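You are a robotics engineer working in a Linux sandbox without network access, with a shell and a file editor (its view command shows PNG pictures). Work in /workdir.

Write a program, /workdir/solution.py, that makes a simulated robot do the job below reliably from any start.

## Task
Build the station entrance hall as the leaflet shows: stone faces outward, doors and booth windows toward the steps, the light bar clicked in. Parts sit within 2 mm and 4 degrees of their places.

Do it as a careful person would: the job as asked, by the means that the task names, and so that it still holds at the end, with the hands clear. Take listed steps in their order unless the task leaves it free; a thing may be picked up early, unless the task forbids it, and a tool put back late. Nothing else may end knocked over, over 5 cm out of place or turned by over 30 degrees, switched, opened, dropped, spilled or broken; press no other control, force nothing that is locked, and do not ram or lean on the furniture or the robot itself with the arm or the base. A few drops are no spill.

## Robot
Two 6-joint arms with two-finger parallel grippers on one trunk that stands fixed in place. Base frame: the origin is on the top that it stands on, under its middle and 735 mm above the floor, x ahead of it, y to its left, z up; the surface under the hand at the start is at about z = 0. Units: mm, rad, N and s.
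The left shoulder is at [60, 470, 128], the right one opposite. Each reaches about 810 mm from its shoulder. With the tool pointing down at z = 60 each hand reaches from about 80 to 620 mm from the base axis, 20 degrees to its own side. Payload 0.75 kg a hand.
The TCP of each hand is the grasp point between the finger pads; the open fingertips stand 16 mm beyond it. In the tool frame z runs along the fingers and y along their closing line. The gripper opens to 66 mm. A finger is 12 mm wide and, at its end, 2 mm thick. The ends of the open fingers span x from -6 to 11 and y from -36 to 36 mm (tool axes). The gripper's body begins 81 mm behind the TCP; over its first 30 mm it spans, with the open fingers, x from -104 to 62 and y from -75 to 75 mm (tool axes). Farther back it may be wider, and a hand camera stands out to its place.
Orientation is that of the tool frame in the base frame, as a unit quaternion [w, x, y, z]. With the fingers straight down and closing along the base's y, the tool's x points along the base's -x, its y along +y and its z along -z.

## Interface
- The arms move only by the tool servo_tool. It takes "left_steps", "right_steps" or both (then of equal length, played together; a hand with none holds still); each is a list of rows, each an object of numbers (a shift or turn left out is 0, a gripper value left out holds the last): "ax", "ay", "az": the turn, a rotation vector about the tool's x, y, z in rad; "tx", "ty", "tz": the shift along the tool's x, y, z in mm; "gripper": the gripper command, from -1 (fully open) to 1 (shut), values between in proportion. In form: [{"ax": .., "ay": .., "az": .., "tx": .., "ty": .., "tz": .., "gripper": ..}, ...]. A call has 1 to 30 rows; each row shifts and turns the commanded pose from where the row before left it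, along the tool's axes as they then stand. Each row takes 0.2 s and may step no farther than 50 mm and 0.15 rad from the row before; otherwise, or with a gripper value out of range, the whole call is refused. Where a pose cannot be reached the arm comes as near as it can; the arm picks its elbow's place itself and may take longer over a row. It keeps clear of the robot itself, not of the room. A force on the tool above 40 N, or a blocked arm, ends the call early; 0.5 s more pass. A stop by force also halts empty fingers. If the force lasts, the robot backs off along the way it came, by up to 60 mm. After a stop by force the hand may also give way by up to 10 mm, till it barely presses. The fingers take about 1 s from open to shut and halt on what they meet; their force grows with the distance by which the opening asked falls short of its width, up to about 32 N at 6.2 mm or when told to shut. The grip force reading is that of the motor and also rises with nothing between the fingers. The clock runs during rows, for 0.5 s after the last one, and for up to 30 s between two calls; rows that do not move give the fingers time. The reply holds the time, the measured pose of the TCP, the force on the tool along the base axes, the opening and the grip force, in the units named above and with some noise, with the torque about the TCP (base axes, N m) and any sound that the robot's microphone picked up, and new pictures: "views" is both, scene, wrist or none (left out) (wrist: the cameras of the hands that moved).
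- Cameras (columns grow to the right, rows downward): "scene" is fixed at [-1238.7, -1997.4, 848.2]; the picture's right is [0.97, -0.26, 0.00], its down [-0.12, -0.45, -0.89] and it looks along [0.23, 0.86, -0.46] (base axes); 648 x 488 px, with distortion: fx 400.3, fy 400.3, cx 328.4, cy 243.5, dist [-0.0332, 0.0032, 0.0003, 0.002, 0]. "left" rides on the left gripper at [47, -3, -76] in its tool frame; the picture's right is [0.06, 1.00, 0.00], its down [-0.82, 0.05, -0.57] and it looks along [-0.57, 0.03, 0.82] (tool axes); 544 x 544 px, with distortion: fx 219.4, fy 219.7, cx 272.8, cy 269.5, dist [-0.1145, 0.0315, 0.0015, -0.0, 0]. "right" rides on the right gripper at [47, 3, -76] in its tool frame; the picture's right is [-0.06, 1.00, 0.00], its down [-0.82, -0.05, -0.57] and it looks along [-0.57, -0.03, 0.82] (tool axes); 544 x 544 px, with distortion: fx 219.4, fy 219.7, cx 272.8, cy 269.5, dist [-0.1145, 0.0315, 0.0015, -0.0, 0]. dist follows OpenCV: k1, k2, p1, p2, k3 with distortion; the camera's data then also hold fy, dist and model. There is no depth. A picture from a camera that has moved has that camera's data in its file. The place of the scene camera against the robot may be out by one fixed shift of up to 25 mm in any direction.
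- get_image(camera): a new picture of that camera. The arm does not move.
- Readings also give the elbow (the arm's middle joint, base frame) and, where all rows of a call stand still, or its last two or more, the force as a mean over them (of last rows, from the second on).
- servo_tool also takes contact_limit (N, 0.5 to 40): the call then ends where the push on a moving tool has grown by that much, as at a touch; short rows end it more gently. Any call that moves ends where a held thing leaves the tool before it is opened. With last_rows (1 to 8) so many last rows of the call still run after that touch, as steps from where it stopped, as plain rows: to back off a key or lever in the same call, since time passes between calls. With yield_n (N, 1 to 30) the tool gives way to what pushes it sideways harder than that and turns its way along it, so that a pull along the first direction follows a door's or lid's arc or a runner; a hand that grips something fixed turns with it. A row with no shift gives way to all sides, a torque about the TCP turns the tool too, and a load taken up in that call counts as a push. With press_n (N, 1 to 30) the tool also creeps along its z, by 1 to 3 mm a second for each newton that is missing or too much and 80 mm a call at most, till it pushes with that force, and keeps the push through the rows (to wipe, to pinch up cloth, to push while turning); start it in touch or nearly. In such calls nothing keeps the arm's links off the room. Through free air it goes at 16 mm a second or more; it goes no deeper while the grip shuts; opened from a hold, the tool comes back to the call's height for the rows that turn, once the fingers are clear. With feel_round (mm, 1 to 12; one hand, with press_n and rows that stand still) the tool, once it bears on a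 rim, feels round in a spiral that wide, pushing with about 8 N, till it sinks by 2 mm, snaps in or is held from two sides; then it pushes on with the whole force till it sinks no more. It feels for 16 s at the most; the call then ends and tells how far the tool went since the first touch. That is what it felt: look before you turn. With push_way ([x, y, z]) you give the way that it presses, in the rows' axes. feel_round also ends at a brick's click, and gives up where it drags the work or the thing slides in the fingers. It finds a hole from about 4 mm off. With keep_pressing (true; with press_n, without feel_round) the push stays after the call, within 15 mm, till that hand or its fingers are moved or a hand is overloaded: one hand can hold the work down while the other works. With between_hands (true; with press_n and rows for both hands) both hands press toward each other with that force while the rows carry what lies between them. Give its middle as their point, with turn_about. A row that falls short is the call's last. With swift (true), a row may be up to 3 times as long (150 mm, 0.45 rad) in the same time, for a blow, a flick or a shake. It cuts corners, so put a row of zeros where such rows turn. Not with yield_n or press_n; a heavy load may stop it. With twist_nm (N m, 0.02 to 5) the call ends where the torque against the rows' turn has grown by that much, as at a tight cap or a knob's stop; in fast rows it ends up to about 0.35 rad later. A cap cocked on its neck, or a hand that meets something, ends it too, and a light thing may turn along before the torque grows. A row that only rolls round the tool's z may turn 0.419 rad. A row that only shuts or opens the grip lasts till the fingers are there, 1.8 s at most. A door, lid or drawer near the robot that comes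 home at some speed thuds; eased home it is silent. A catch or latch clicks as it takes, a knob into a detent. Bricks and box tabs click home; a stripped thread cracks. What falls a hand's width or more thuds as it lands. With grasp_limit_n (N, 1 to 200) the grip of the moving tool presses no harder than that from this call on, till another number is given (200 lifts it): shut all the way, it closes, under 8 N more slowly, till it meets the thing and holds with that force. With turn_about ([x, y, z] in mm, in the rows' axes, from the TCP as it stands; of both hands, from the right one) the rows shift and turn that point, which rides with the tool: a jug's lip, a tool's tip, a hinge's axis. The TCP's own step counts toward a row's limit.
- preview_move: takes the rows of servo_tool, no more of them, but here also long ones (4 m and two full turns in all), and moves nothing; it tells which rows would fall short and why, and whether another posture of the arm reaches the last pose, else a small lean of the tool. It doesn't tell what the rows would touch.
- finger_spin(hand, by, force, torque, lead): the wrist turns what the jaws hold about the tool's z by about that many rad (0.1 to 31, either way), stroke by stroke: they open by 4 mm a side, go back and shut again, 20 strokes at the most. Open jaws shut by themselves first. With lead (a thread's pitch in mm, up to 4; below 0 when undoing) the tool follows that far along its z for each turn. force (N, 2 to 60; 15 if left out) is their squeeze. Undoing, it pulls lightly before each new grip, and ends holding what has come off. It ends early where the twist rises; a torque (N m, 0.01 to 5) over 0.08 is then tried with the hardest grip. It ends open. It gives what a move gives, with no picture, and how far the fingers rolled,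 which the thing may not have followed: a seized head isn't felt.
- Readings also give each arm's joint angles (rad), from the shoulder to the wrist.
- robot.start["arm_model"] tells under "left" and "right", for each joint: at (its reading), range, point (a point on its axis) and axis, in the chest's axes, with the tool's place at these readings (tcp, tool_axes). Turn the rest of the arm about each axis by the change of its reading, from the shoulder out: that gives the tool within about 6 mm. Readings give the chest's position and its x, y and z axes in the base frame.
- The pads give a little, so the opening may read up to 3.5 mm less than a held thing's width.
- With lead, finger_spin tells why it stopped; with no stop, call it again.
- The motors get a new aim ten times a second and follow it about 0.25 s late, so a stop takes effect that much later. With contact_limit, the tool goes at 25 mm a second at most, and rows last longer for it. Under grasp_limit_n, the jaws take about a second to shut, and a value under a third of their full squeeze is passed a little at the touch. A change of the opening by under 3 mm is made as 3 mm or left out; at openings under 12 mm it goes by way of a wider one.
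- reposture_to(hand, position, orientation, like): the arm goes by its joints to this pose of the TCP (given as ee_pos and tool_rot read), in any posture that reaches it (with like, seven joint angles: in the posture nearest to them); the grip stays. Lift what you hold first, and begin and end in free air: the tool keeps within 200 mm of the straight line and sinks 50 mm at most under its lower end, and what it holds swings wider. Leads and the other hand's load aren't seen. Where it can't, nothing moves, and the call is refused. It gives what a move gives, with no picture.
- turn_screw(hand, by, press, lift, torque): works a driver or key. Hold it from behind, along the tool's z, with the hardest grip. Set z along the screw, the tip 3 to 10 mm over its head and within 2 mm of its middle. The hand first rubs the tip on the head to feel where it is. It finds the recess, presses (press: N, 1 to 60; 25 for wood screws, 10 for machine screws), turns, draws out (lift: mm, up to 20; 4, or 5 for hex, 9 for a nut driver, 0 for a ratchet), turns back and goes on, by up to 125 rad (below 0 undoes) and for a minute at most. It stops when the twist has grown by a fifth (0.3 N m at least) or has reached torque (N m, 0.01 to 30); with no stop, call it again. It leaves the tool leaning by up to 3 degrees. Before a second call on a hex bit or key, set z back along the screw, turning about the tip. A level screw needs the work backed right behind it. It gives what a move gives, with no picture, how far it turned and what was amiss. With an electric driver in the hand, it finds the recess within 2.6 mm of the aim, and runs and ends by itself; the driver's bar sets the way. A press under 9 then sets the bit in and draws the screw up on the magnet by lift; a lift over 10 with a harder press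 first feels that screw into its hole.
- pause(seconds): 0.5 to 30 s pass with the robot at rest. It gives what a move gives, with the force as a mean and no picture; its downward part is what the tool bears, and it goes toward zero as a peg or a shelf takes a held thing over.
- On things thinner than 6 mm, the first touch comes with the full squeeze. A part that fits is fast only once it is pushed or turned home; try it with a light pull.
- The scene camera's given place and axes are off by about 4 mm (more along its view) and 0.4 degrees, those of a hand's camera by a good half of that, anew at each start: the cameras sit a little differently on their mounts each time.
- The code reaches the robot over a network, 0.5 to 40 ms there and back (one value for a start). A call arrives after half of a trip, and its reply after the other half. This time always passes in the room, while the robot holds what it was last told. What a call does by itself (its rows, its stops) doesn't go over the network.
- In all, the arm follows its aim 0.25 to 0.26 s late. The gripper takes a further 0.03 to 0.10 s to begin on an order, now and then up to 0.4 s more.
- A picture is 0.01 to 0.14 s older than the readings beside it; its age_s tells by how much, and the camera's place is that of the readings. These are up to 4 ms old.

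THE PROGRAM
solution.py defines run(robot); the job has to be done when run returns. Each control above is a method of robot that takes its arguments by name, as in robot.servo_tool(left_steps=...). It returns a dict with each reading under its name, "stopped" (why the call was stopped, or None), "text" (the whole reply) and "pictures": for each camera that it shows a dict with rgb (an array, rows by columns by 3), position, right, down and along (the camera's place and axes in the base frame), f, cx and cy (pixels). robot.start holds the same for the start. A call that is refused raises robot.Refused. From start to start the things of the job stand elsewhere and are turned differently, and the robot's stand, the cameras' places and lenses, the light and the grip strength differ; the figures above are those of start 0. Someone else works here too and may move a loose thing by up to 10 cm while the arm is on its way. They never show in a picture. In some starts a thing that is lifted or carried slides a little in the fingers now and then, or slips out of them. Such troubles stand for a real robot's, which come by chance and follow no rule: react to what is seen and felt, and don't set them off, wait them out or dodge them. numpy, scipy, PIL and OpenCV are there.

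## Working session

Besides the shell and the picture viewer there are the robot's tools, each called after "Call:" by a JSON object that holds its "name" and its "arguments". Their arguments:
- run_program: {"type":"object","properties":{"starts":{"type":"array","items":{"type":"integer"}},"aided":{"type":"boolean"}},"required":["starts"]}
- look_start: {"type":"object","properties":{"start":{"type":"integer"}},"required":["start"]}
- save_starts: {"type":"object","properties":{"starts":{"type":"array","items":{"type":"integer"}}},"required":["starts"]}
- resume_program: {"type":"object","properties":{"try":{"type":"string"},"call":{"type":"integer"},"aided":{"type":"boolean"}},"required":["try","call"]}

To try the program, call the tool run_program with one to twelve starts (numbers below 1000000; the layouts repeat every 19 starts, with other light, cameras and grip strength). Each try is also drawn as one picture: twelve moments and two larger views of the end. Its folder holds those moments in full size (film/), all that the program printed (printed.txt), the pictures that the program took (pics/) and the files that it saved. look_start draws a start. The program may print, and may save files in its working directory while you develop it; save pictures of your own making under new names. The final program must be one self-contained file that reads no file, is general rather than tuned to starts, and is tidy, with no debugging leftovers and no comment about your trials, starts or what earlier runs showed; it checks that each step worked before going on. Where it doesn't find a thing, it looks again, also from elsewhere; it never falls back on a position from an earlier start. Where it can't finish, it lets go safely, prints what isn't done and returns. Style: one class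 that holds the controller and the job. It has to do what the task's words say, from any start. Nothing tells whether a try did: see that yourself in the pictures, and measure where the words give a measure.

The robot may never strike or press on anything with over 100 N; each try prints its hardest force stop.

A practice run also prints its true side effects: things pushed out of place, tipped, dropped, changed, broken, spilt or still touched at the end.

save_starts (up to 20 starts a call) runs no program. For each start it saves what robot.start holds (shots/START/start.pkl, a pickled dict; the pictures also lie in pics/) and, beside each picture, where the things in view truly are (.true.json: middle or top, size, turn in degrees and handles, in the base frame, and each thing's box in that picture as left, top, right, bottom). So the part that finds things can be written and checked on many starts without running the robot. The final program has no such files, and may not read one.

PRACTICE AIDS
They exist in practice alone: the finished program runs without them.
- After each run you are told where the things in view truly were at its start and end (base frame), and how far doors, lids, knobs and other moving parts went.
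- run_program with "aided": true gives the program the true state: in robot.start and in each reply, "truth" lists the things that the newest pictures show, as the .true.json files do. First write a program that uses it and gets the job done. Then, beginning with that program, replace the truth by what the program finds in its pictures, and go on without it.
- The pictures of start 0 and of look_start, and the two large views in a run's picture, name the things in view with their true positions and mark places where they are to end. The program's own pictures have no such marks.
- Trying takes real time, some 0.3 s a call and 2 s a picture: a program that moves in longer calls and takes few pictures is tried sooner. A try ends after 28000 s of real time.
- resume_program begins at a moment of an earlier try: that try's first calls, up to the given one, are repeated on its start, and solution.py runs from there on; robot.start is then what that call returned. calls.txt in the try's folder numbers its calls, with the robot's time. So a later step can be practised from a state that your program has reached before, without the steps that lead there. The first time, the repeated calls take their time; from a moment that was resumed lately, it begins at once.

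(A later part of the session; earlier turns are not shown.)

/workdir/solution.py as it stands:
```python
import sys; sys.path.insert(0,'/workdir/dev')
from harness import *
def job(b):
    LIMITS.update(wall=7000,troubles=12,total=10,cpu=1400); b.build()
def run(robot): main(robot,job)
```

```bash
cd /workdir && awk '/step 6 /,/step 7 /' runs/047_start116/log.txt | cut -c1-175 | grep -v "^      " | head -50; awk '/step 13 /,/step 15 /' runs/047_start116/log.txt | cut -c1-190 | grep -v "^      " | head -90
```

```text
#354 524s c119 === step 6 door wall
#357 533s c120 take right door wall point [ 0  0 84] axis [0. 1. 0.] cost 0.1 tool z [ 0.    0.17 -0.98] x [0.02 0.98 0.17]
#362 546s c121   refine share 0.79 n 154 [-0.5 -0.5 1.7 | 0.0 0.0 -0.2]
#366 549s c121   refine share 0.78 n 143 [0.1 -0.0 0.0 | 0.0 0.0 0.1]
#368 551s c121   taken opening 4.7 [1.0 -0.0 -0.5 | 0.0 0.1 -0.0]
#373 566s c124   watch from [-163.  171.  175.] 2
#375 566s c126   gauge n 271(109+161) *0.73/0.7(0.7) 0.73/0.7(0.7) 0.73/0.8(0.6) change [0.4 -0.3 0.5 | -0.1 -0.2 -0.0] cams 0.2/0.69 0.4/0.65 low 0.11/31/bench
#376 570s c126   bring to 11.0 -> [-9.9 0.9 11.8 | 0.4 -0.1 -0.2] F [0.3 0.7 0.3]
#377 571s c126   bring to 9.0 -> [-2.6 -1.5 8.3 | -0.2 0.4 0.3] F [-3.1 -2.1 -1.6]
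#379 571s c128   gauge n 267(104+163) *0.71/0.9(0.3) 0.70/0.9(0.4) 0.70/0.9(0.5) change [0.3 -0.1 -0.3 | 0.0 -0.1 -0.0] cams 0.4/0.69 0.1/0.64 low 0.06/35/bench
#380 574s c128   bring to 3.5 -> [2.0 1.2 5.7 | 0.3 -0.4 -0.4] F [ 0.1 -1.7  9.3]
#381 575s c128   bring to 8.0 -> [-1.6 -0.5 6.4 | 0.0 -0.1 -0.0] F [ 3.3  2.1 -0.3]
#382 576s c128   bring to 3.5 -> [-0.9 1.2 5.6 | 0.6 -0.3 0.0] F [-0.7  0.   7.5]
#383 576s c128   bring to 8.0 -> [-2.4 -0.5 7.7 | 0.1 0.1 -0.1] F [ 0.7  0.3 -2. ]
#384 577s c128   bring to 9.0 -> [-1.2 -1.0 7.8 | -0.2 -0.0 -0.4] F [-1.7 -3.1 -1.2]
#386 577s c131   gauge n 248(92+156) *0.73/1.0(1.1) 0.72/1.0(1.2) 0.60/1.0(3.5) change [-0.3 -1.0 -0.1 | -0.7 0.3 0.0] cams 0.3/0.69 0.2/0.67 low 0.04/35/bench
#387 581s c131   bring to 3.5 -> [-0.6 2.2 4.9 | 0.6 0.1 -0.2] F [ 2.4  3.  -0.7]
#388 582s c131   bring to 8.0 -> [-1.9 -0.0 7.7 | 0.3 0.1 -0.1] F [-0.5  0.  -3.1]
#389 582s c131   bring to 3.5 -> [2.5 0.3 5.6 | 0.1 -0.8 0.3] F [-1.  -1.6  7.3]
#390 583s c131   bring to 8.0 -> [-3.4 -0.3 7.2 | 0.2 0.2 0.1] F [ 1.8  3.5 -0.6]
#391 584s c131   bring to 9.0 -> [-0.3 -2.1 8.7 | -0.5 0.1 -0.1] F [-2.6 -2.5 -1. ]
#393 584s c133   gauge n 247(90+156) *0.72/1.0(0.8) 0.72/1.0(0.8) 0.56/1.0(5.5) change [0.3 -0.7 -0.1 | -0.4 -0.2 -0.2] cams 0.4/0.67 0.1/0.69 low 0.08/34/bench
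#395 593s c135   AGAIN from [ 58. 190. 156.] 2
#397 593s c143   gauge n 289(76+57+156) *0.69/0.9(1.6) 0.68/0.9(1.6) 0.61/1.0(2.4) 0.69/0.9(1.7) 0.42/0.6(10.1) 0.69/0.9(1.7) 0.30/-0.3(15.2) 0.46/0.8(12.2) 0.69/0.9(1.6) 0.39
#398 602s c143   bring to 3.5 -> [1.2 1.1 5.3 | 0.3 -0.5 -0.1] F [0.1 0.6 3.6]
#399 603s c143   bring to 1.8 -> [1.3 1.4 5.0 | 0.3 -0.5 -0.1] F [-0.6  0.8  3.7]
#400 604s c143   bring to 8.0 -> [-3.4 1.4 10.7 | 0.4 0.3 0.1] F [ 0.4  0.7 -2.8]
#401 605s c143   bring to 3.5 -> [1.2 1.2 5.0 | 0.5 -0.7 -0.4] F [-0.2 -1.6  5.8]
#402 606s c143   bring to 8.0 -> [-2.0 0.0 8.6 | -0.0 -0.2 0.1] F [-0.7 -0.8 -3.2]
#403 606s c143   bring to 9.0 -> [-1.6 1.1 8.0 | 0.2 0.1 -0.3] F [-2.7 -2.  -1. ]
#405 606s c145   gauge n 172(106+65) *0.73/0.9(1.7) 0.72/0.8(1.9) 0.45/1.0(6.2) change [0.2 -0.2 0.8 | -0.6 -0.0 -0.1] cams 0.3/0.64 1.1/0.66 low 0.04/34/bench
#406 610s c145   bring to 3.5 -> [-0.3 -0.7 6.2 | 0.4 -0.4 -0.0] F [ 2.1  3.2 -0.2]
#407 611s c145   bring to 1.8 -> [-0.7 -0.7 2.9 | 0.6 -0.5 0.0] F [0.2 0.9 2. ]
#408 612s c145   bring to 0.4 -> [-0.8 -0.5 1.6 | 0.3 -0.5 -0.0] F [-1.7 -0.8  0.9]
#409 612s c145   bring to 0.0 -> [-0.2 -0.1 0.8 | 0.2 -0.4 0.0] F [-2.6 -2.   1.9]
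#411 614s c145   press False (-0.1 0.2 -0.2)F9 (-0.1 0.2 -0.1)F2
#413 614s c148   gauge n 137(83+53) *0.73/1.0(0.7) 0.73/1.0(0.7) 0.42/1.3(7.6) change [-0.2 -0.4 0.1 | -0.3 0.3 -0.2] cams 0.4/0.65 0.6/0.67 low 0.09/38/bench
#418 620s c150   gauge n 163(87+75) *0.73/1.6(1.1) 0.73/1.6(1.5) 0.75/1.7(1.9) change [-0.5 -0.7 0.7 | -0.3 0.0 -0.2] cams 0.4/0.70 0.7/0.68 low 0.09/32/bench
#418 620s c150 === step 7 column
#714 1050s c246 === step 13 ceiling frame
#718 1060s c246 VERIFY column share 0.59 n 64
#724 1070s c250   gauge n 77(39+38) *0.67/2.8(0.4) 0.67/2.8(0.5) 0.66/2.9(1.5) change [-0.0 0.2 0.0 | -0.1 -0.2 0.0] cams 0.3/0.75 0.6/0.77 low 0.63/74/column
#730 1082s c251 inspect ceiling frame merit 1.02 share 0.82 front 0.0 at (268.1 -415.8 20.1) yaw 76.5 tilt 0.0 truth [ 268. -415.   20.] 77 0
#730 1082s c252 take right ceiling frame point [  0 -14  12] axis [-0. -1. -0.] cost 0.0 tool z [ 0.  0. -1.] x [0.26 0.97 0.  ]
#734 1086s c252   refine share 0.80 n 397 [0.3 0.0 -0.1 | 0.0 0.0 0.1]
#737 1089s c252   refine share 0.78 n 446 [-0.3 0.1 -0.2 | 0.0 0.0 0.0]
#739 1091s c252   taken opening 15.5 [-1.1 -0.0 0.7 | 0.0 -0.2 -0.0]
#745 1111s c254   watch from [ 67. 253.  87.] 2
#747 1111s c257   gauge n 510(397+113) *0.76/2.2(0.3) 0.76/2.2(0.4) 0.26/2.7(15.4) change [0.1 0.1 0.1 | -0.0 -0.2 0.0] cams 0.1/0.61 1.2/0.55 low 0.42/39/column
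#748 1116s c257   bring to 12.0 -> [1.0 -1.6 9.4 | -0.6 0.1 0.1] F [ 0.1  0.2 -0.2]
#749 1116s c257   bring to 10.0 -> [-0.8 0.1 8.2 | -0.1 0.3 -0.2] F [2.8 2.6 0. ]
#751 1116s c260   gauge n 544(406+138) *0.76/2.2(0.4) 0.77/2.2(0.4) 0.34/2.6(9.5) change [0.1 0.0 0.2 | -0.0 -0.2 -0.0] cams 0.2/0.45 1.2/0.51 low 0.03/29/bench
#752 1121s c260   bring to 4.5 -> [-0.1 -1.3 6.2 | -0.1 -0.3 -0.1] F [2.8 2.7 0.5]
#753 1122s c260   bring to 2.8 -> [0.9 -0.3 4.2 | -0.1 -0.4 -0.0] F [-0.2 -0.1  4.4]
#754 1122s c260   bring to 1.4 -> [1.3 0.2 3.8 | 0.1 -0.5 0.0] F [-0.4 -0.1  9.8]
#755 1123s c260   bring to 9.0 -> [-0.9 -0.3 9.8 | -0.3 0.4 0.1] F [ 0.   0.2 -2.6]
#756 1124s c260   bring to 4.5 -> [1.4 -0.8 5.6 | 0.0 -0.3 0.1] F [ 2.1  3.  -0.2]
#757 1125s c260   bring to 9.0 -> [-0.9 -0.7 7.3 | -0.3 0.0 -0.5] F [ 0.1 -0.5 -2.5]
#758 1126s c260   bring to 10.0 -> [-0.7 0.5 10.3 | -0.1 0.1 0.2] F [-0.1  0.5 -3.5]
#760 1126s c263   gauge n 527(388+138) *0.76/2.2(4.1) 0.76/2.2(4.2) 0.30/2.8(9.8) change [0.2 -0.4 -0.4 | -2.0 0.4 -0.1] cams 0.5/0.42 0.8/0.51 low 0.02/29/bench
#762 1135s c264   AGAIN from [-167.  162.  153.] 2
#764 1135s c275   gauge n 701(388+168+144) *0.78/2.2(5.4) 0.78/2.2(5.5) 0.74/2.4(5.3) 0.22/1.3(20.6) 0.24/1.4(15.8) 0.66/2.3(5.6) 0.27/1.9(10.4) 0.78/2.1(5.5) 0.68/2.4(5.3) 0.46/1.6(6.7) 0.6
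#765 1147s c275   bring to 4.5 -> [-1.8 1.1 6.5 | 0.2 -0.6 0.1] F [3.4 3.3 2.8]
#766 1148s c275   bring to 9.0 -> [-2.9 -0.0 6.0 | 0.1 -0.1 0.2] F [-2.5 -1.8 -2. ]
#767 1148s c275   bring to 4.5 -> [-1.4 -1.1 5.6 | -0.1 0.2 0.3] F [-3.5 -3.2 -0.9]
#768 1149s c275   bring to 9.0 -> [-0.3 -1.0 8.2 | -0.4 0.3 -0.1] F [-2.4 -2.2 -2.6]
#769 1150s c275   bring to 10.0 -> [0.3 0.5 10.6 | 0.4 0.1 0.0] F [-0.2 -0.9 -2.4]
#771 1150s c279   gauge n 572(397+175) *0.76/2.2(0.6) 0.76/2.2(0.6) 0.42/2.4(9.3) change [-0.2 -0.0 -0.3 | 0.0 0.2 -0.1] cams 0.3/0.43 0.3/0.49 low 0.27/34/door w
#773 1161s c281   AGAIN from [ 74. 256.  89.] 2
#775 1161s c292   gauge n 710(404+133+173) *0.77/1.9(1.6) 0.77/2.0(1.7) 0.36/2.3(9.8) 0.77/1.9(1.7) 0.29/1.5(15.2) 0.72/1.9(2.1) 0.70/1.9(2.5) 0.77/1.9(1.7) 0.70/1.9(1.8) 0.76/1.9(2.0) 0.65/
#776 1174s c292   bring to 4.5 -> [3.3 -1.9 5.5 | -0.2 -0.5 -0.1] F [ 0.1 -1.1  1.9]
#777 1175s c292   bring to 9.0 -> [-0.5 0.8 9.1 | -0.1 0.0 -0.3] F [ 0.1  0.4 -2.8]
#778 1176s c292   bring to 4.5 -> [1.0 3.0 6.5 | 0.2 -0.2 -0.2] F [0.2 0.8 0. ]
#779 1176s c292   bring to 9.0 -> [-2.4 0.0 10.0 | -0.1 0.2 -0.1] F [ 2.4  2.8 -1.2]
#780 1177s c292   bring to 10.0 -> [1.9 0.7 11.3 | 0.2 -0.2 -0.0] F [-3.1 -2.8 -1.9]
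#782 1177s c295   gauge n 530(399+130) *0.73/2.0(0.6) 0.73/2.0(0.7) 0.34/2.4(9.5) change [0.2 0.0 -0.3 | 0.0 0.2 -0.1] cams 0.1/0.44 0.9/0.56 low 0.37/70/side w
#783 1181s c295   bring to 4.5 -> [-2.1 0.4 6.5 | 0.0 0.0 -0.3] F [3.7 3.  0.4]
#784 1182s c295   bring to 9.0 -> [-2.7 -2.1 9.5 | 0.0 0.2 -0.2] F [-1.   0.4 -2.5]
#785 1183s c295   bring to 4.5 -> [-1.4 -1.2 2.8 | -0.2 -0.3 0.2] F [-0.1 -1.5 -0.9]
#786 1184s c295   bring to -0.0 -> [0.9 2.3 1.1 | 0.2 -0.3 0.3] F [-3.4 -2.6  0.9]
#788 1186s c295   press False (-0.2 -0.2 -1.0)F9 (-0.1 -0.3 -0.9)F2
#790 1186s c298   gauge n 550(397+152) *0.77/1.8(0.7) 0.77/1.8(0.7) 0.33/2.3(10.2) change [0.1 -0.1 -0.1 | -0.1 0.3 -0.1] cams 0.4/0.54 0.8/0.64 low 0.06/20/bench
#791 1190s c298   bring to 0.1 -> [1.6 0.9 0.8 | 0.1 -0.3 -0.1] F [ 3.   2.6 -0.5]
#793 1190s c301   gauge n 548(396+152) *0.76/1.8(0.7) 0.76/1.8(0.7) 0.37/2.4(12.2) change [0.1 -0.0 -0.3 | -0.0 0.3 -0.1] cams 0.4/0.53 0.7/0.65 low 0.55/31/column
#794 1194s c301   bring to 0.6 -> [0.2 -0.2 0.5 | 0.2 -0.0 0.1] F [2.9 3.2 0. ]
#796 1194s c304   gauge n 546(396+149) *0.78/2.0(0.8) 0.78/1.9(0.8) 0.41/2.2(10.3) change [0.2 -0.0 -0.4 | 0.0 0.3 -0.1] cams 0.2/0.52 0.7/0.65 low 0.10/21/bench
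#801 1200s c307   gauge n 575(401+174) *0.80/2.5(0.5) 0.80/2.5(0.6) 0.34/3.4(7.4) change [0.3 -0.4 -0.0 | -0.1 -0.1 -0.1] cams 0.2/0.47 0.8/0.66 low 0.07/27/bench
#801 1200s c307 === step 14 light bar
#810 1217s c308 inspect light bar merit 0.78 share 0.74 front 0.0 at (122.7 -148.0 5.1) yaw -118.4 tilt 0.0 truth [ 123. -148.    4.] 62 0
#810 1217s c308 take right light bar point [0 0 5] axis [0. 1. 0.] cost 0.0 tool z [ 0.  0. -1.] x [0.5  0.87 0.  ]
#814 1221s c309   refine share 0.82 n 152 [0.2 -0.0 -0.2 | 0.0 0.0 -0.0]
#817 1224s c309   refine share 0.91 n 170 [-0.2 -0.2 -0.4 | 0.0 0.0 -0.1]
#819 1226s c309   taken opening 11.8 [0.1 -0.0 -0.9 | 0.0 0.3 0.0]
#826 1253s c310   watch from [-157.  160.   74.] 2
#828 1253s c312   gauge n 213(166+46) *0.83/1.0(1.3) 0.77/1.0(0.9) 0.84/1.1(1.6) change [0.2 0.2 1.3 | -0.0 0.1 -0.1] cams 0.4/0.68 0.6/0.69 low 0.32/22/column
#829 1257s c312   bring to 16.7 -> [-1.2 0.6 14.4 | -0.2 0.6 0.2] F [3.8 2.8 0. ]
#830 1258s c312   bring to 14.8 -> [-0.1 -1.6 13.2 | -0.0 0.0 -0.0] F [3.1 2.8 1.5]
#832 1258s c315   gauge n 224(167+57) *0.86/1.2(0.3) 0.86/1.2(0.3) 0.86/1.2(0.3) change [0.1 -0.0 -0.1 | -0.2 0.2 -0.0] cams 0.8/0.70 0.6/0.68 low 0.33/22/column
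#833 1262s c315   bring to 9.3 -> [0.0 -1.4 9.9 | 0.2 -0.3 -0.6] F [3.6 1.9 2.9]
#834 1262s c315   bring to 7.6 -> [-0.1 -0.8 9.1 | 0.3 -0.3 -0.3] F [ 1.1 -0.2  3.2]
#835 1263s c315   bring to 6.2 -> [0.3 -0.8 7.0 | 0.2 -0.3 -0.1] F [ 0.3 -0.8  5. ]
#836 1265s c315   bring to 0.1 -> [2.1 -0.5 5.5 | 0.2 -0.7 -0.0] F [-0.3 -0.2 14.6]
#845 1275s c315   press False (-0.5 0.0 0.0)F13 (-1.6 -0.3 -0.3)F13 (-1.5 -0.2 -0.4)F16 (-1.3 -0.2 -0.5)F23 (-1.3 -0.2 -0.5)F23 (-1.2 -0.1 -0.6)F29 (-1.2 -0.1 -0.7)F30 (-1.1 -0.1 -0.9)F31 (-
#847 1275s c318   gauge n 234(180+53) 0.70/1.1(3.4) 0.86/1.5(6.4) *0.86/1.5(6.4) change [0.3 -0.3 0.3 | -4.8 -0.2 -0.5] cams 0.6/0.70 0.7/0.68 low 0.28/22/column
#849 1281s c318   AGAIN from [-17. 200. 129.] 2
#851 1281s c322   gauge n 267(180+32+55) 0.71/1.4(4.4) *0.84/1.7(6.4) 0.84/1.7(6.5) 0.45/0.8(21.9) 0.61/1.1(4.4) 0.81/1.7(6.3) 0.64/0.9(15.5) 0.84/1.7(6.5) 0.61/1.3(14.5) 0.73/1.5(6.1) 0.60/
#852 1287s c323   bring to 20.4 -> [-0.9 -2.3 19.3 | -4.7 0.5 -0.5] F [-0.1 -0.4 -3.5]
#854 1287s c325   gauge n 222(180+41) *0.86/1.4(0.7) 0.86/1.5(0.7) 0.86/1.5(0.8) change [0.2 -0.1 0.1 | 0.0 -0.2 -0.4] cams 0.6/0.70 1.0/0.64 low 0.28/17/side w
#855 1291s c325   bring to 14.8 -> [0.6 1.2 13.9 | 0.6 -0.0 -0.2] F [2.8 3.7 0.1]
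#857 1291s c328   gauge n 218(180+37) *0.85/1.5(0.7) 0.85/1.5(0.8) 0.85/1.5(0.8) change [0.3 0.0 -0.1 | -0.1 -0.1 -0.3] cams 0.5/0.69 1.0/0.65 low 0.25/18/side w
#858 1294s c328   bring to 9.4 -> [0.0 -0.8 10.1 | -0.2 -0.5 0.4] F [0.4 0.2 2.9]
#859 1295s c328   bring to 7.7 -> [-0.6 -0.4 8.3 | 0.1 -0.1 0.1] F [0.1 0.  1.5]
#860 1296s c328   bring to 0.2 -> [1.3 0.7 1.8 | 0.2 -0.2 0.2] F [0.4 0.  3.2]
   #865 STOP/NOTE None | heard: snap
#867 1304s c328   press True (-0.7 -1.3 -0.8)F7 (-0.5 -1.2 -1.0)F12 (0.0 -0.9 -1.1)F17 (-0.2 -1.0 -1.2)F17 (-0.6 -0.5 -1.9)F19 (-0.4 -0.5 -2.0)F25 (-1.0 -1.4 -1.5)F-1
#869 1304s c330   gauge n 218(180+37) *0.85/1.5(0.5) 0.85/1.5(0.5) 0.84/1.5(0.7) change [0.1 0.0 0.1 | 0.2 -0.2 -0.3] cams 0.6/0.71 0.8/0.65 low 0.60/41/door w
#874 1310s c333   gauge n 224(167+57) *0.86/1.1(0.4) 0.86/1.1(0.6) 0.85/1.1(0.5) change [0.1 0.4 0.2 | -0.1 -0.5 -0.1] cams 0.4/0.71 0.7/0.66 low 0.26/25/side w
#874 1310s c333 === step 15 roof
```

```bash
cd /workdir && ls && ls src dev && wc -l src/*.py && cat dev/build.py
```

```text
__pycache__
dev
pics
runs
shots
solution.py
src
start0
tmp
dev:
__pycache__
build.py
data.py
ex.py
geo.py
harness.py
kin.py
lab.py
parts.py
shapes.py
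sub.py
survey_probe.py

src:
a_geometry.py
b_shapes.py
c_parts.py
c_steps.py
d_vision.py
d_vision2.py
e_control.py
f_plan.py
g_find.py
h_survey.py
i_handle.py
j_job.py
   153 src/a_geometry.py
   142 src/b_shapes.py
   135 src/c_parts.py
   103 src/c_steps.py
   150 src/d_vision.py
   185 src/d_vision2.py
   218 src/e_control.py
   107 src/f_plan.py
   163 src/g_find.py
   159 src/h_survey.py
   411 src/i_handle.py
   145 src/j_job.py
  2071 total
"""src/* -> solution.py"""
import glob,re
s=''.join(open(f).read() for f in sorted(glob.glob('/workdir/src/[a-y]_*.py')))
def cut(a,b=''):
    global s
    assert s.count(a)==1,(a,s.count(a)); s=s.replace(a,b)
cut('class Trouble(Exception):\n    """A step did not work."""\n\n\n')
cut('        self.trials = tries, gains / (areas.mean() + 1)\n')
cut('trial.lines = fit(','fit(')
cut('if item.info is not None else None\n    return lines\n','if item.info is not None else None\n')
s=s.replace('Trouble','RuntimeError')
s=re.sub(r'\n+(?=    # ---- )','\n\n',s)
s=re.sub(r'(?m)^(    .*)\n+(?=# )',r'\1\n\n\n',s)
s=re.sub(r'\n{4,}','\n\n\n',s)
open('/workdir/solution.py','w').write(s)
```

```bash
cd /workdir && cat src/d_vision.py
```

```text
# -------------------------------------------------------------------- vision

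COLUMNS = 544
LIGHTS = ((0.35, 0.75), (0.55, 1), (0.9, 1.05))  # on upright and on level faces: dim, usual, bright
SPAN = 8.0  # so many pixels along an edge count as one measurement


def project(lens, points):
    """The pixels of points given in the camera's frame."""
    fx, fy, cx, cy, k1, k2, p1, p2 = lens
    z = np.maximum(points[..., 2], 1e-3)
    x, y = points[..., 0] / z, points[..., 1] / z
    r = np.minimum(x * x + y * y, 9)
    g = 1 + r * (k1 + k2 * r)
    return np.stack([fx * (x * g + 2 * p1 * x * y + p2 * (r + 2 * x * x)) + cx,
                     fy * (y * g + p1 * (r + 2 * y * y) + 2 * p2 * x * y) + cy], -1)


def rays_of(lens, pixels):
    rays = np.concatenate([(pixels - lens[2:4]) / lens[:2], np.ones_like(pixels[..., :1])], -1)
    for _ in range(20):
        rays[..., :2] -= 0.9 * (project(lens, rays) - pixels) / lens[:2]
    return rays / np.linalg.norm(rays, axis=-1, keepdims=True)


def pick(image, pixels):
    pixels = pixels.astype(np.float32)
    return cv2.remap(image, pixels[..., 0], pixels[..., 1], cv2.INTER_CUBIC,
                     borderMode=cv2.BORDER_REPLICATE).astype(np.float32)


def outline(view, thing, others):
    """The edge points of a body that should show in a view, with their expected contrast."""
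    s, M = thing.shape, inverse(view.T) @ thing.T
    P = carry(M, s.points)
    front1, front2 = (((n @ M[:3, :3].T) * P).sum(1) < 0 for n in (s.n1, s.n2))
    uv = project(view.lens, P)
    k = np.flatnonzero(((front1 != front2) | (front1 & ((s.n1 * s.n2).sum(1) < 0.8))) & (P[:, 2] > 10)
                       & (uv.min(1) > 5) & (uv[:, 0] < COLUMNS - 6) & (uv[:, 1] < 440))
    P, uv, along = P[k], uv[k], s.along[k] @ M[:3, :3].T
    tangent = (project(view.lens, P + 0.1 * along) - uv) / 0.1
    length = np.linalg.norm(tangent, axis=1) + 1e-9
    normal = tangent[:, ::-1] * (-1, 1) / length[:, None]
    side = np.cross(P, along)
    side /= np.linalg.norm(side, axis=1, keepdims=True) + 1e-9
    rate = ((project(view.lens, P + 0.2 * side) - uv) * normal).sum(1, keepdims=True) / 0.2 + 1e-9
    probes = np.vstack([P + side / rate * d for d in (-1, 1, 0, -4, 4)])
    distance = np.linalg.norm(probes, axis=1)
    rays = probes / distance[:, None] @ view.T[:3, :3].T
    hit = cast([thing] + [b for b in others if b is not thing], view.T[:3, 3], rays)
    veiled = cast(view.screens, view.T[:3, 3], rays)[0] < hit[0]
    hit[2][veiled & (hit[1] != 0)] = HIDDEN
    reach, who, stuff, distance, slant, veiled = (
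        a.reshape(5, -1) for a in (*hit[:3], distance, -(rays * hit[3]).sum(1), veiled))
    between = np.abs(carry(view.eye, P)[:, 1]) < view.jaws
    dim, usual, bright = (shade(hit[2], hit[3], light).reshape(5, len(k), 3) for light in LIGHTS)
    contrast = usual[1] - usual[0]
    ok = ((reach[2] > distance[2] - 0.6) & (between | ~veiled.any(0)) & (who[:2] == 0).any(0)
          & ((who[:2] != 0).any(0) | (slant[:2] > 0.2).all(0)) & (length > 0.2) & (np.abs(contrast).max(1) > 12)
          & ((who[:2] == 0) | (reach[:2] > distance[2] - 1.5)).all(0))
    extremes = np.where((stuff[0] == stuff[1])[:, None], contrast, [dim[1] - bright[0], bright[1] - dim[0]])
    extremes *= (stuff[:2] > HIDDEN).all(0)[:, None]
    hue = np.diff(tone(COLOURS)[stuff[:2], :2], axis=0)[0] * (stuff[:2] != ANY).all(0)[:, None]
    return Record(view=view, thing=thing, index=k[ok], points=s.points[k[ok]], uv=uv[ok],
                  normal=normal[ok], extremes=extremes[:, ok], hue=hue[ok], gain=(side * rate)[ok], depth=P[ok, 2],
                  span=np.minimum(length[ok], SPAN) / SPAN)


def find_edges(line, reach, count=4):
    """Adds to an outline the offsets and strengths of the edges found across it."""
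    steps = np.arange(-reach - 1.5, reach + 1.6, 0.5)
    across = line.uv[:, None] + steps[:, None] * line.normal[:, None]
    tangent = line.normal[:, None, ::-1] * (1, -1)
    profile = sum(pick(line.view.image, across + s * tangent) for s in (-1, 0, 1)) / 3
    light = (np.maximum(profile, 0) / 255) ** 2.2
    after, before = light[:, 3:] + light[:, 2:-1], light[:, 1:-2] + light[:, :-3]
    expected = (np.einsum('nkc,enc->enk', after - before, line.extremes) >= 0).any(0)
    slope = np.linalg.norm(after - before, axis=2) * expected
    a, b, c = slope[:, :-2], slope[:, 1:-1], slope[:, 2:]
    strength = b * 58 * ((after + before).mean(2)[:, 1:-1] / 4 + 0.004) ** -0.545
    strength *= (b > a) & (b >= c) & (strength > 5)
    hues = np.pad(np.einsum('nkc,nc->nk', tone(np.maximum(profile, 0))[..., :2], line.hue), ((0, 0), (2, 2)), 'edge')
    size, turn = (line.hue ** 2).sum(1, keepdims=True), (hues[:, 9:] + hues[:, 8:-1] - hues[:, 1:-8] - hues[:, :-9]) / 2
    strength *= np.where(size > 0.2 ** 2, np.clip((turn / (size + 1e-6) - 0.1) / 0.3, 0, 1), 1)
    place = steps[2:-3] + 0.25 + 0.25 * np.clip((a - c) / np.minimum(a - 2 * b + c, -1e-6), -2, 2)
    best = np.argsort(-strength, 1)[:, :count]
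    line.offsets = np.take_along_axis(place, best, 1)
    line.strengths = np.minimum(np.abs(np.take_along_axis(strength, best, 1)), 60) ** 1.5
    return line


def agreement(line, M, sigma):
    """Each outline point's miss in pixels and its weight, with the body at M in the camera."""
    P = carry(M, line.points)
    miss = line.offsets - ((line.gain * P).sum(1) * line.depth / P[:, 2])[:, None]
    weight = line.strengths * np.exp(-0.5 * (miss / sigma) ** 2)
    total = weight.sum(1)
    return (weight * miss).sum(1) / (total + 1e-9), total / (total + 40)


def leverage(line, item):
    """How far a nudge of the line's body, or of its view, moves each point across the outline."""
    P, g = carry(line.thing.T, line.points), line.gain @ line.view.T[:3, :3].T
    return np.c_[g, np.cross(P - item.T[:3, 3], g)] * (1 if item is line.thing else -1)


def fit(views, things, others):
    """Moves the views, and the things that are free, till outlines and pictures agree.

    The search across the outlines begins as wide as the poses are in doubt and then narrows. Each view
    and thing gets the count of its measurements, the share of them that were found, and its covariance.
    """
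    free = [item for item in views + things if item.info is not None]
    slot = {id(item): slice(6 * i, 6 * i + 6) for i, item in enumerate(free)}
    world = list({id(b): b for b in things + others}.values())
    for scale in (1, 0.4, 0.16, 0.06):
        lines = [line for view in views for thing in things for line in [outline(view, thing, world)] if len(line.uv)]
        for line in lines:
            line.free = [item for item in (line.thing, line.view) if item.info is not None]
            spread = sum(((J @ np.linalg.inv(item.info)) * J).sum(1).mean()
                         for item in line.free for J in [leverage(line, item)])
            line.sigma = scale * min(np.sqrt(spread), 7)
            find_edges(line, max(round(2 * line.sigma), 3))
        for shrink in (1, 0.75, 0.55):
            H, pull = np.zeros((6 * len(free),) * 2), np.zeros(6 * len(free))
            for item in free:
                H[slot[id(item)], slot[id(item)]] = item.info
                pull[slot[id(item)]] = item.info @ offset(item.prior, item.T)
            for line in lines:
                sigma = max(line.sigma, 1.3) * shrink
                line.miss, line.weight = agreement(line, inverse(line.view.T) @ line.thing.T, sigma)
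                J = np.zeros((len(line.uv), len(pull)))
                for item in line.free:
                    J[:, slot[id(item)]] = leverage(line, item)
                weighted = J.T * line.span * line.weight / sigma ** 2
                H += weighted @ J
                pull += weighted @ line.miss
            step = np.linalg.solve(H, pull)
            for item in free:
                item.T = nudge(item.T, step[slot[id(item)]])
        if all(line.sigma <= 1.3 for line in lines):
            break
    spread = np.linalg.inv(H)
    for item in views + things:
        own = [line for line in lines if item is line.thing or item is line.view]
        item.count = sum(line.span.sum() for line in own)
        item.share = sum(line.span @ line.weight for line in own) / max(item.count, 1)
        item.spread = spread[slot[id(item)], slot[id(item)]] if item.info is not None else None
    return lines
```

```bash
cd /workdir && cat src/d_vision2.py src/g_find.py
```

```text
# Searching goes by colour: a pose scores where its pixels fit the part better than they fit
# what is known to stand there. Colours are binned by red/green, blue/green and brightness.

TONE_LOW, TONE_STEP, TONE_BINS = np.array([-0.9, -0.9, 2.5]), np.array([0.03, 0.03, 0.1]), (60, 42, 32)
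STRANGE = 5.0
ROWS = 400
# What is known is rendered in cells of two by two pixels; CELLS holds each pixel's cell.
CELL_CENTRES = np.stack(np.meshgrid(np.arange(0.5, COLUMNS, 2), np.arange(0.5, ROWS, 2)), -1).reshape(-1, 2)
CELLS = (np.arange(ROWS)[:, None] // 2 * (COLUMNS // 2) + np.arange(COLUMNS) // 2).ravel()


def tone(rgb):
    r, g, b = np.moveaxis(np.log(rgb + 4.0), -1, 0)
    return np.stack([r - g, b - g, (r + g + b) / 3], -1)


def greenest(rgb):
    """The colour of the greenest tenth of a picture."""
    pixels = cv2.resize(rgb[:ROWS], None, fx=1 / 8, fy=1 / 8, interpolation=cv2.INTER_AREA).reshape(-1, 3)
    return np.median(pixels[np.argsort(tone(pixels)[:, 0])[len(pixels) // 30:len(pixels) // 7]], 0)


def facing(normal_z):
    return (normal_z > 0.25).astype(int) + (normal_z > 0.7)


def oddness_table():
    """How odd each binned colour is for each stuff, on an upright, a sloping and a level face."""
    tones = TONE_LOW + (np.indices(TONE_BINS).reshape(3, -1).T + 0.5) * TONE_STEP
    table = np.zeros((len(COLOURS), 3, len(tones)), np.float32)
    for stuff, (level, shadow) in product(range(len(COLOURS)), enumerate((1, 0.45, 0))):
        usual = tone(COLOURS[stuff])
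        hue = 0.035 + 0.03 * shadow + 0.13 * np.abs(usual[:2]).max() + 0.05 * max(4.5 - usual[2], 0)
        miss = tones - usual - shadow * np.array([0.01, -0.08, -0.66])
        miss /= np.c_[np.full((len(miss), 2), hue), np.where(miss[:, 2] < 0, 0.45, 0.2 + 0.15 * shadow)]
        table[stuff, level] = np.minimum(2.5 * np.log1p((miss ** 2).sum(1) / 3) + 0.5 * shadow, STRANGE)
    table[ANY] = 1.5
    return table


ODDNESS = oddness_table()


def digest(view, bodies):
    """Renders the known bodies into a view and bins its colours, freed of their cast."""
    view.rays = (rays_of(view.lens, CELL_CENTRES) @ view.T[:3, :3].T).astype(np.float32)
    view.reach = np.full(len(view.rays), np.inf, np.float32)
    view.stuff, view.level = np.zeros((2, len(view.rays)), np.int8)
    paint(view, view.screens + bodies)
    tones = tone(view.image[:ROWS])
    plain = np.isin(view.stuff, (MAT, TABLE))
    tints = (tones[::2, ::2].reshape(-1, 3) - tone(COLOURS)[view.stuff])[plain]
    tints = tints[(np.abs(tints) < (0.2, 0.16, 0.6)).all(1)]
    tones -= np.median(tints, 0) + (0, 0, 0.02) if len(tints) > 2000 else 0
    view.bins = np.ravel_multi_index(np.moveaxis(((tones - TONE_LOW) / TONE_STEP).astype(int), -1, 0),
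                                     TONE_BINS, 'clip').ravel().astype(np.int32)


def paint(view, bodies):
    reach, _, stuff, normal = cast(bodies, view.T[:3, 3], view.rays)
    k = reach < view.reach
    view.reach[k], view.stuff[k], view.level[k] = reach[k], stuff[k], facing(normal[k, 2])
    view.odd = None


def sight(view, points):
    """The pixel's index for points in the camera's frame, and whether nothing known hides them."""
    u, v = np.moveaxis((project(view.lens.astype(np.float32), points) + 0.5).astype(int), -1, 0)
    inside = (points[..., 2] > 10) & (u >= 0) & (u < COLUMNS) & (v >= 0) & (v < ROWS)
    pixel = (v * COLUMNS + u) * inside
    distance = np.sqrt(np.einsum('...i,...i', points, points))
    return pixel, inside & (distance < view.reach[CELLS[pixel]] + 6), distance


def oddness(view):
    """How odd each pixel is for the known bodies at it or next to it, lit or in shadow."""
    if view.odd is None:
        view.odd, width = STRANGE, COLUMNS // 2
        for step in (0, -1, 1, -width, width):
            cell = np.clip(CELLS + step, 0, len(view.stuff) - 1)
            lit, shaded = (ODDNESS[view.stuff[cell], level, view.bins] for level in (view.level[cell], 0))
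            view.odd = np.minimum(view.odd, np.minimum(lit, shaded + 0.5) + 0.5 * bool(step))
    return view.odd


def evidence(views, form, poses, thin=1):
    """For each pose of a shape, how much better it explains the views, and its area in them."""
    points, normals, stuffs, areas = (a[::thin] for a in vars(form.skin).values())
    gain, area = np.zeros((2, len(poses)))
    level = facing(poses[:, 2, :3] @ normals.T)
    for view in views:
        M = (inverse(view.T) @ poses).astype(np.float32)
        middle = M[:, :3, :3] @ form.middle + M[:, :3, 3]
        k = np.flatnonzero((middle[:, 2] > 0) & (middle[:, 1] < middle[:, 2]) & ((middle ** 2).sum(1) < 520 ** 2))
        turn = M[k, :3, :3].transpose(0, 2, 1)
        P = points.astype(np.float32) @ turn + M[k, None, :3, 3]
        pixel, seen, distance = sight(view, P)
        slant = np.maximum(-np.einsum('...i,...i', P, normals.astype(np.float32) @ turn), 0) / distance
        weight = seen * slant * areas * thin * (view.lens[0] / np.maximum(distance, 100)) ** 2
        gain[k] += (weight * (oddness(view)[pixel] - ODDNESS[stuffs, level[k], view.bins[pixel]])).sum(1)
        area[k] += weight.sum(1)
    return gain, area


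def promise(views, form, points):
    """How well the colours seen at each point speak for a shape there."""
    best = ODDNESS[np.unique(form.skin.stuffs)].min((0, 1))
    total, count = np.zeros((2, len(points)))
    for view in views:
        pixel, seen, distance = sight(view, carry(inverse(view.T), points).astype(np.float32))
        seen &= distance < 520
        total += seen * (oddness(view)[pixel] - best[view.bins[pixel]] - 1)
        count += seen
    return np.maximum(total / (count + 1.5), 0)


def marks(views, thing):
    """Two votes on a part: that its front is where it is taken to be, and that it has red doors.

    The booth's front has the windows; a wall's stone face has light pediments over the upper windows.
    """
    if thing.shape is BOOTH:
        return np.subtract(*evidence(views, BOOTH, np.array([thing.T, thing.T @ HALF_TURN]))[0]) / 100, 0
    if 'wall' not in thing.shape.name:
        return 0, 0
    bays, votes = BAYS[np.abs(BAYS) < thing.shape.high[0]], np.zeros(2)
    spots = ((-3, 87.5), (3, 87.5), (-15.3, 87.5), (15.3, 87.5), (-4, 29), (4, 29))
    for view, side in product(views, (-1, 1)):
        M = inverse(view.T) @ thing.T
        P = carry(M, [[(x + dx, 3.2 * side, z) for dx, z in spots] for x in bays])
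        _, seen, distance = sight(view, P)
        red, _, light = tone(pick(view.image, project(view.lens, P))).T
        weight = np.maximum(-side * P[:, 0] @ M[:3, 1] / distance[:, 0] - 0.3, 0)
        relief = light[:2].mean(0) - light[2:4].mean(0)
        votes += (-side * (weight * seen[:, :4].all(1)) @ np.clip(relief / 0.06 - 1, -1, 1),
                  (weight * seen[:, 4:].all(1) * (np.abs(bays) < 40)) @ np.clip(red[4:].mean(0) / 0.2 - 1, -1, 1))
    return votes


def face_up(T):
    """A pose of the light bar, rolled about its length till its top is up."""
    across = np.cross(Z, T[:3, 0]) / (np.hypot(*T[:2, 0]) + 1e-9)
    R = np.c_[T[:3, 0], across, np.cross(T[:3, 0], across)]
    return frame(carry(T, BAR.middle) - R @ BAR.middle, R)


def lamps_up(views, T):
    """Whether amber lamps show on the upper face of a light bar that lies along T."""
    for view, dx, dy in product(views, (-2, 0, 2), (-2.5, 0, 2.5)):
        P = carry(inverse(view.T) @ face_up(T), [[(x + dx + aside, dy, 8) for x in LAMP_XS] for aside in (0, -7, 7)])
        blue = tone(pick(view.image, project(view.lens, P)))[..., 1]
        if (sight(view, P)[1].all(0) & (blue[0] < blue[1:].min(0) - 0.12)).sum() > 2:
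            return True
    return False


def spun(poses, turns, form):
    """Poses turned about the shape's middle by rotation vectors in world axes."""
    result = poses.copy()
    result[:, :3, :3] = Rotation.from_rotvec(turns).as_matrix() @ poses[:, :3, :3]
    result[:, :3, 3] += (poses[:, :3, :3] - result[:, :3, :3]) @ form.middle
    return result


def jittered(poses, spread, random):
    """Poses nudged at random with this covariance."""
    x = random.multivariate_normal(np.zeros(6), spread, len(poses))
    result = poses.copy()
    result[:, :3, :3] = Rotation.from_rotvec(x[:, 3:]).as_matrix() @ poses[:, :3, :3]
    result[:, :3, 3] += x[:, :3]
    return result


def evolve(poses, rate, vary, rounds=14, keep=24):
    """Improves poses by varying the best of them, by less and less; returns the best one."""
    scores = rate(poses, 5)
    poses = poses[np.argsort(-scores)[:keep * 6]]
    scores = rate(poses, 1)
    for scale in np.geomspace(1, 0.12, rounds):
        best = np.argsort(-scores)[:max(int(keep * scale), 5)]
        young = vary(poses[np.resize(best, 130)], scale)
        poses, scores = np.vstack([poses[best], young]), np.r_[scores[best], rate(young, 1)]
    return poses[scores.argmax()]


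    # ---- finding things

    def floor(self, points):
        """The height of the table, the mat or the plate under these points."""
        if self.plate is None:
            return np.full(points.shape[:-1], MAT_TOP)
        heights, local = np.zeros(points.shape[:-1]), carry(inverse(self.plate.T), points)[..., :2]
        for s, top in ((MAT_BOARD, MAT_TOP), (PLATE, PLATE_TOP)):
            heights[((local > s.low[:2]) & (local < s.high[:2])).all(-1)] = top
        return heights

    def grounded(self, form, poses):
        """These poses, raised or lowered till the shape touches the floor."""
        probes = form.probes[::len(form.probes) // 150 + 1]
        points = np.vstack([probes, form.corners]) @ poses[:, :3, :3].transpose(0, 2, 1) + poses[:, None, :3, 3]
        poses[:, 2, 3] -= (points[..., 2] - self.floor(points)).min(1)
        return poses

    def landed(self, form, T):
        """Where a part comes to rest from T: on the floor, or on its seat if that is high and stands under it."""
        for step in STEPS:
            site, support = self.plate.T @ site_of(step), COLUMN if form is FRAME else step.base
            standing = any(thing.done and thing.shape is support for thing in self.things)
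            if step.form is form and standing and nearness(T[:3, 3], site[:3, 3]) < 20 and T[2, 3] > site[2, 3] - 10:
                return shifted(T, Z * (site[2, 3] + 3 - T[2, 3]))
        return self.grounded(form, T[None].copy())[0]

    def search(self, views, form, spots, rest, wrong):
        """The pose on the floor near these spots, and away from the wrong places, that best explains the views.

        The shape is tried lying as in the rotation rest and leaning from there; without rest, upright.
        """
        rng, size, n = self.random, form.high - form.low, 1200
        poses = np.tile(frame() if rest is None else frame(R=rest), (n, 1, 1))
        poses = spun(poses, rng.uniform(0, 7, (n, 1)) * Z, form)
        inner = form.middle + 0.8 * (rng.choice(form.skin.points, n) - form.middle)
        poses[:, :3, 3] = rng.choice(spots, n) - (poses[:, :3, :3] @ inner[..., None])[..., 0]

        def vary(parents, scale):
            m = len(parents)
            turns = rng.normal(size=(m, 3)) * scale * 12 / (size.max() * 0.4 + 25)
            turns[:, :2] *= 0.6 * (rng.random((m, 1)) < 0.4) * (rest is not None)
            turns[:, 2] += (rng.random(m) < 0.15) * rng.integers(1, 4, m) * np.pi / 2
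            young = spun(parents, turns, form)
            young[:, :2, 3] += rng.normal(size=(m, 2)) * rng.random((m, 1)) * scale * (6 + size.max() / 10)
            return self.grounded(form, young)

        def rate(poses, thin):
            middles = poses[:, :3, :3] @ form.middle + poses[:, :3, 3]
            return evidence(views, form, poses, thin)[0] - 1e6 * (nearness(middles, wrong) < 20)

        return evolve(self.grounded(form, poses), rate, vary)

    def likely_spots(self, views, form, near, wrong):
        """Places on the floor, drawn by how well their colours speak for the shape."""
        spots = np.mgrid[-20:560:5.0, -700:300:5.0, 0:1].reshape(3, -1).T
        spots = spots[(nearness(spots, wrong) > 25) & (near is None or nearness(spots, near) < 20 + max(form.high))]
        if not len(spots):
            return spots
        spots[:, 2] = self.floor(spots)
        hope = np.max([promise(views, form, spots + Z * h) for h in {7, max(0.6 * form.high[2], 7)}], 0) ** 3
        return self.random.choice(spots, 500, p=hope / hope.sum()) if hope.any() else spots[:0]

    def find_plate(self, view):
        """Looks for the base plate in a view, and sets up the work board around it."""
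        wrong = []
        digest(view, self.scenery + [body(MAT_EVERYWHERE, frame())])
        for _ in range(4):
            spots = self.likely_spots([view], PLATE, None, wrong)
            if not len(spots):
                break
            T = self.search([view], PLATE, spots, None, wrong)
            self.plate = body(PLATE, T, place=T)
            self.scenery += [body(form, T) for form in BOARD] + [self.plate]
            if self.align(view) and np.linalg.norm(carry(view.prior @ inverse(view.T), T[:3, 3]) - T[:3, 3]) < 50:
                self.learn(view)
                return True
            view.T = view.prior
            self.plate, self.scenery = None, self.scenery[:len(ROOM)]
            wrong += list(carry(T, np.mgrid[-75:76:25, -50:51:25, 0:1].reshape(3, -1).T))
        return False

    def align(self, view):
        """Finds where a view was truly taken from, by what is known to be in it; False if it can't."""
        spread = np.linalg.inv(view.info)
        doubt = np.sqrt(np.trace(spread[3:, 3:]) + np.trace(spread[:3, :3]) / 300 ** 2)
        known = [self.plate] + [thing for thing in self.things if thing.done or view.arm is self.left]
        if doubt > 1.2 * DEG:
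            def vary(parents, scale):
                slips = self.random.multivariate_normal(np.zeros(6), spread, len(parents))
                return np.array([view.T @ inverse(nudge(view.T, x * scale * 0.4)) for x in slips]) @ parents

            blind = Record(**vars(view))
            digest(blind, self.scenery[:len(ROOM) + 1])
            blind.reach[blind.stuff != HIDDEN] = np.inf
            seeming = evolve(vary(np.tile(self.plate.T, (2500, 1, 1)), 2.5),
                             lambda poses, thin: evidence([blind], PLATE, poses, thin)[0], vary)
            view.T = self.plate.T @ inverse(seeming) @ view.T
            fit([view], [self.plate], self.scenery + self.things)
            fit([view], known, self.scenery + self.things)
        fit([view], known, self.scenery + self.things)
        return view.share > (0.7 if doubt > 1.2 * DEG else 0.6) and view.count > 25

    def register(self, view):
        """Learns from a view where it shows enough of what is known."""
        if self.align(view):
            self.learn(view)
        else:
            view.T = view.prior

    def refine(self, views, thing, info):
        """Fits a loose thing's pose to views that are taken as true."""
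        thing.prior, thing.info = thing.T, info
        fit([Record(**dict(vars(view), info=None)) for view in views], [thing], self.scenery + self.things)
        thing.info = None
        if thing.T[2, 2] > np.cos(3 * DEG):
            level = frame(thing.T[:3, 3], spin(Z * heading(thing.T)))
            thing.T = shifted(level, (thing.T[:3, :3] - level[:3, :3]) @ thing.shape.middle)

    def appraise(self, views, form, T):
        """A part fitted to digested views from this pose, with a merit from 0 to about 1."""
        T = face_up(T) if form is BAR and lamps_up(views, T) else T
        thing, level = body(form, T, done=False, racked=False), T[2, 2] > 0.9999
        self.refine(views, thing, tightness((4, 4, 1), (0.05, 0.05, 6) if level else 6))
        front, doors = marks(views, thing)
        if front < -0.25 * level:
            thing.T = thing.T @ HALF_TURN
        thing.front = abs(front)
        (gain,), (area,) = evidence(views, form, thing.T[None])
        outlined = thing.share > 0.68 and thing.count > 60 and area > 1500 and gain > 0
        coloured = gain > max((0.5 if form is BAR else 0.9) * area, 300)
        middle = carry(inverse(self.plate.T) @ thing.T, [form.middle])
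        free = gap(LEAFLET, middle)[0] > 8 and abs(middle[0, 0]) < WORK_REACH
        plausible = free and (outlined or coloured) and (doors > 0) == (form is DOOR_WALL)
        afloat = max(abs(thing.T[2, 3] - self.landed(form, thing.T)[2, 3]) - 3, 0)
        rolled = form is BAR and lamps_up(views, thing.T) != (thing.T[2, 2] > 0.9)
        thing.merit = plausible * (thing.share + 0.05 * (gain / (area + 1) - 2) + 0.07 * level
                                   - 0.03 * afloat - 0.3 * rolled)
        return thing

    def locate(self, views, form, least, guess=None, wrong=()):
        """A part of this shape and at least this merit in the digested views, near the guess if any; or None."""
        wrong, near = list(wrong), None if guess is None else carry(guess, form.middle)
        racks = [self.plate.T @ upright(x, y, MAT_TOP - PLATE_TOP) for w, _, x, y in RACKS
                 if abs(2 * form.high[0] - w) < 1 and form.high[2] > 90]
        tries = []
        for T in sorted(racks, key=lambda T: -evidence(views, form, T[None])[0][0])[:2] if guess is None else [guess]:
            tries.append(self.appraise(views, form, T))
            if tries[-1].merit > (0.45 if guess is None else 0.65) and max(form.high) > 50:
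                tries[-1].racked = guess is None
                return tries[-1]
        rests = [spin(v * np.pi / 2) for v in (0 * X, X, 2 * X, Y, -X, -Y)[:{1: 6, 2: 4}.get(form.turns, 3)]]
        for _ in range(3 if near is None and least < SURE else 1):
            spots = self.likely_spots(views, form, near, wrong)
            for rest in ([None] + rests) * bool(len(spots)):
                tries.append(self.appraise(views, form, self.search(views, form, spots, rest, wrong)))
                if tries[-1].merit > 0.8 and near is None:
                    break
            best = max(tries, key=lambda thing: thing.merit, default=None)
            if best is None or best.merit > least:
                return best
            wrong += [carry(thing.T, form.middle) for thing in tries]
        return None
```

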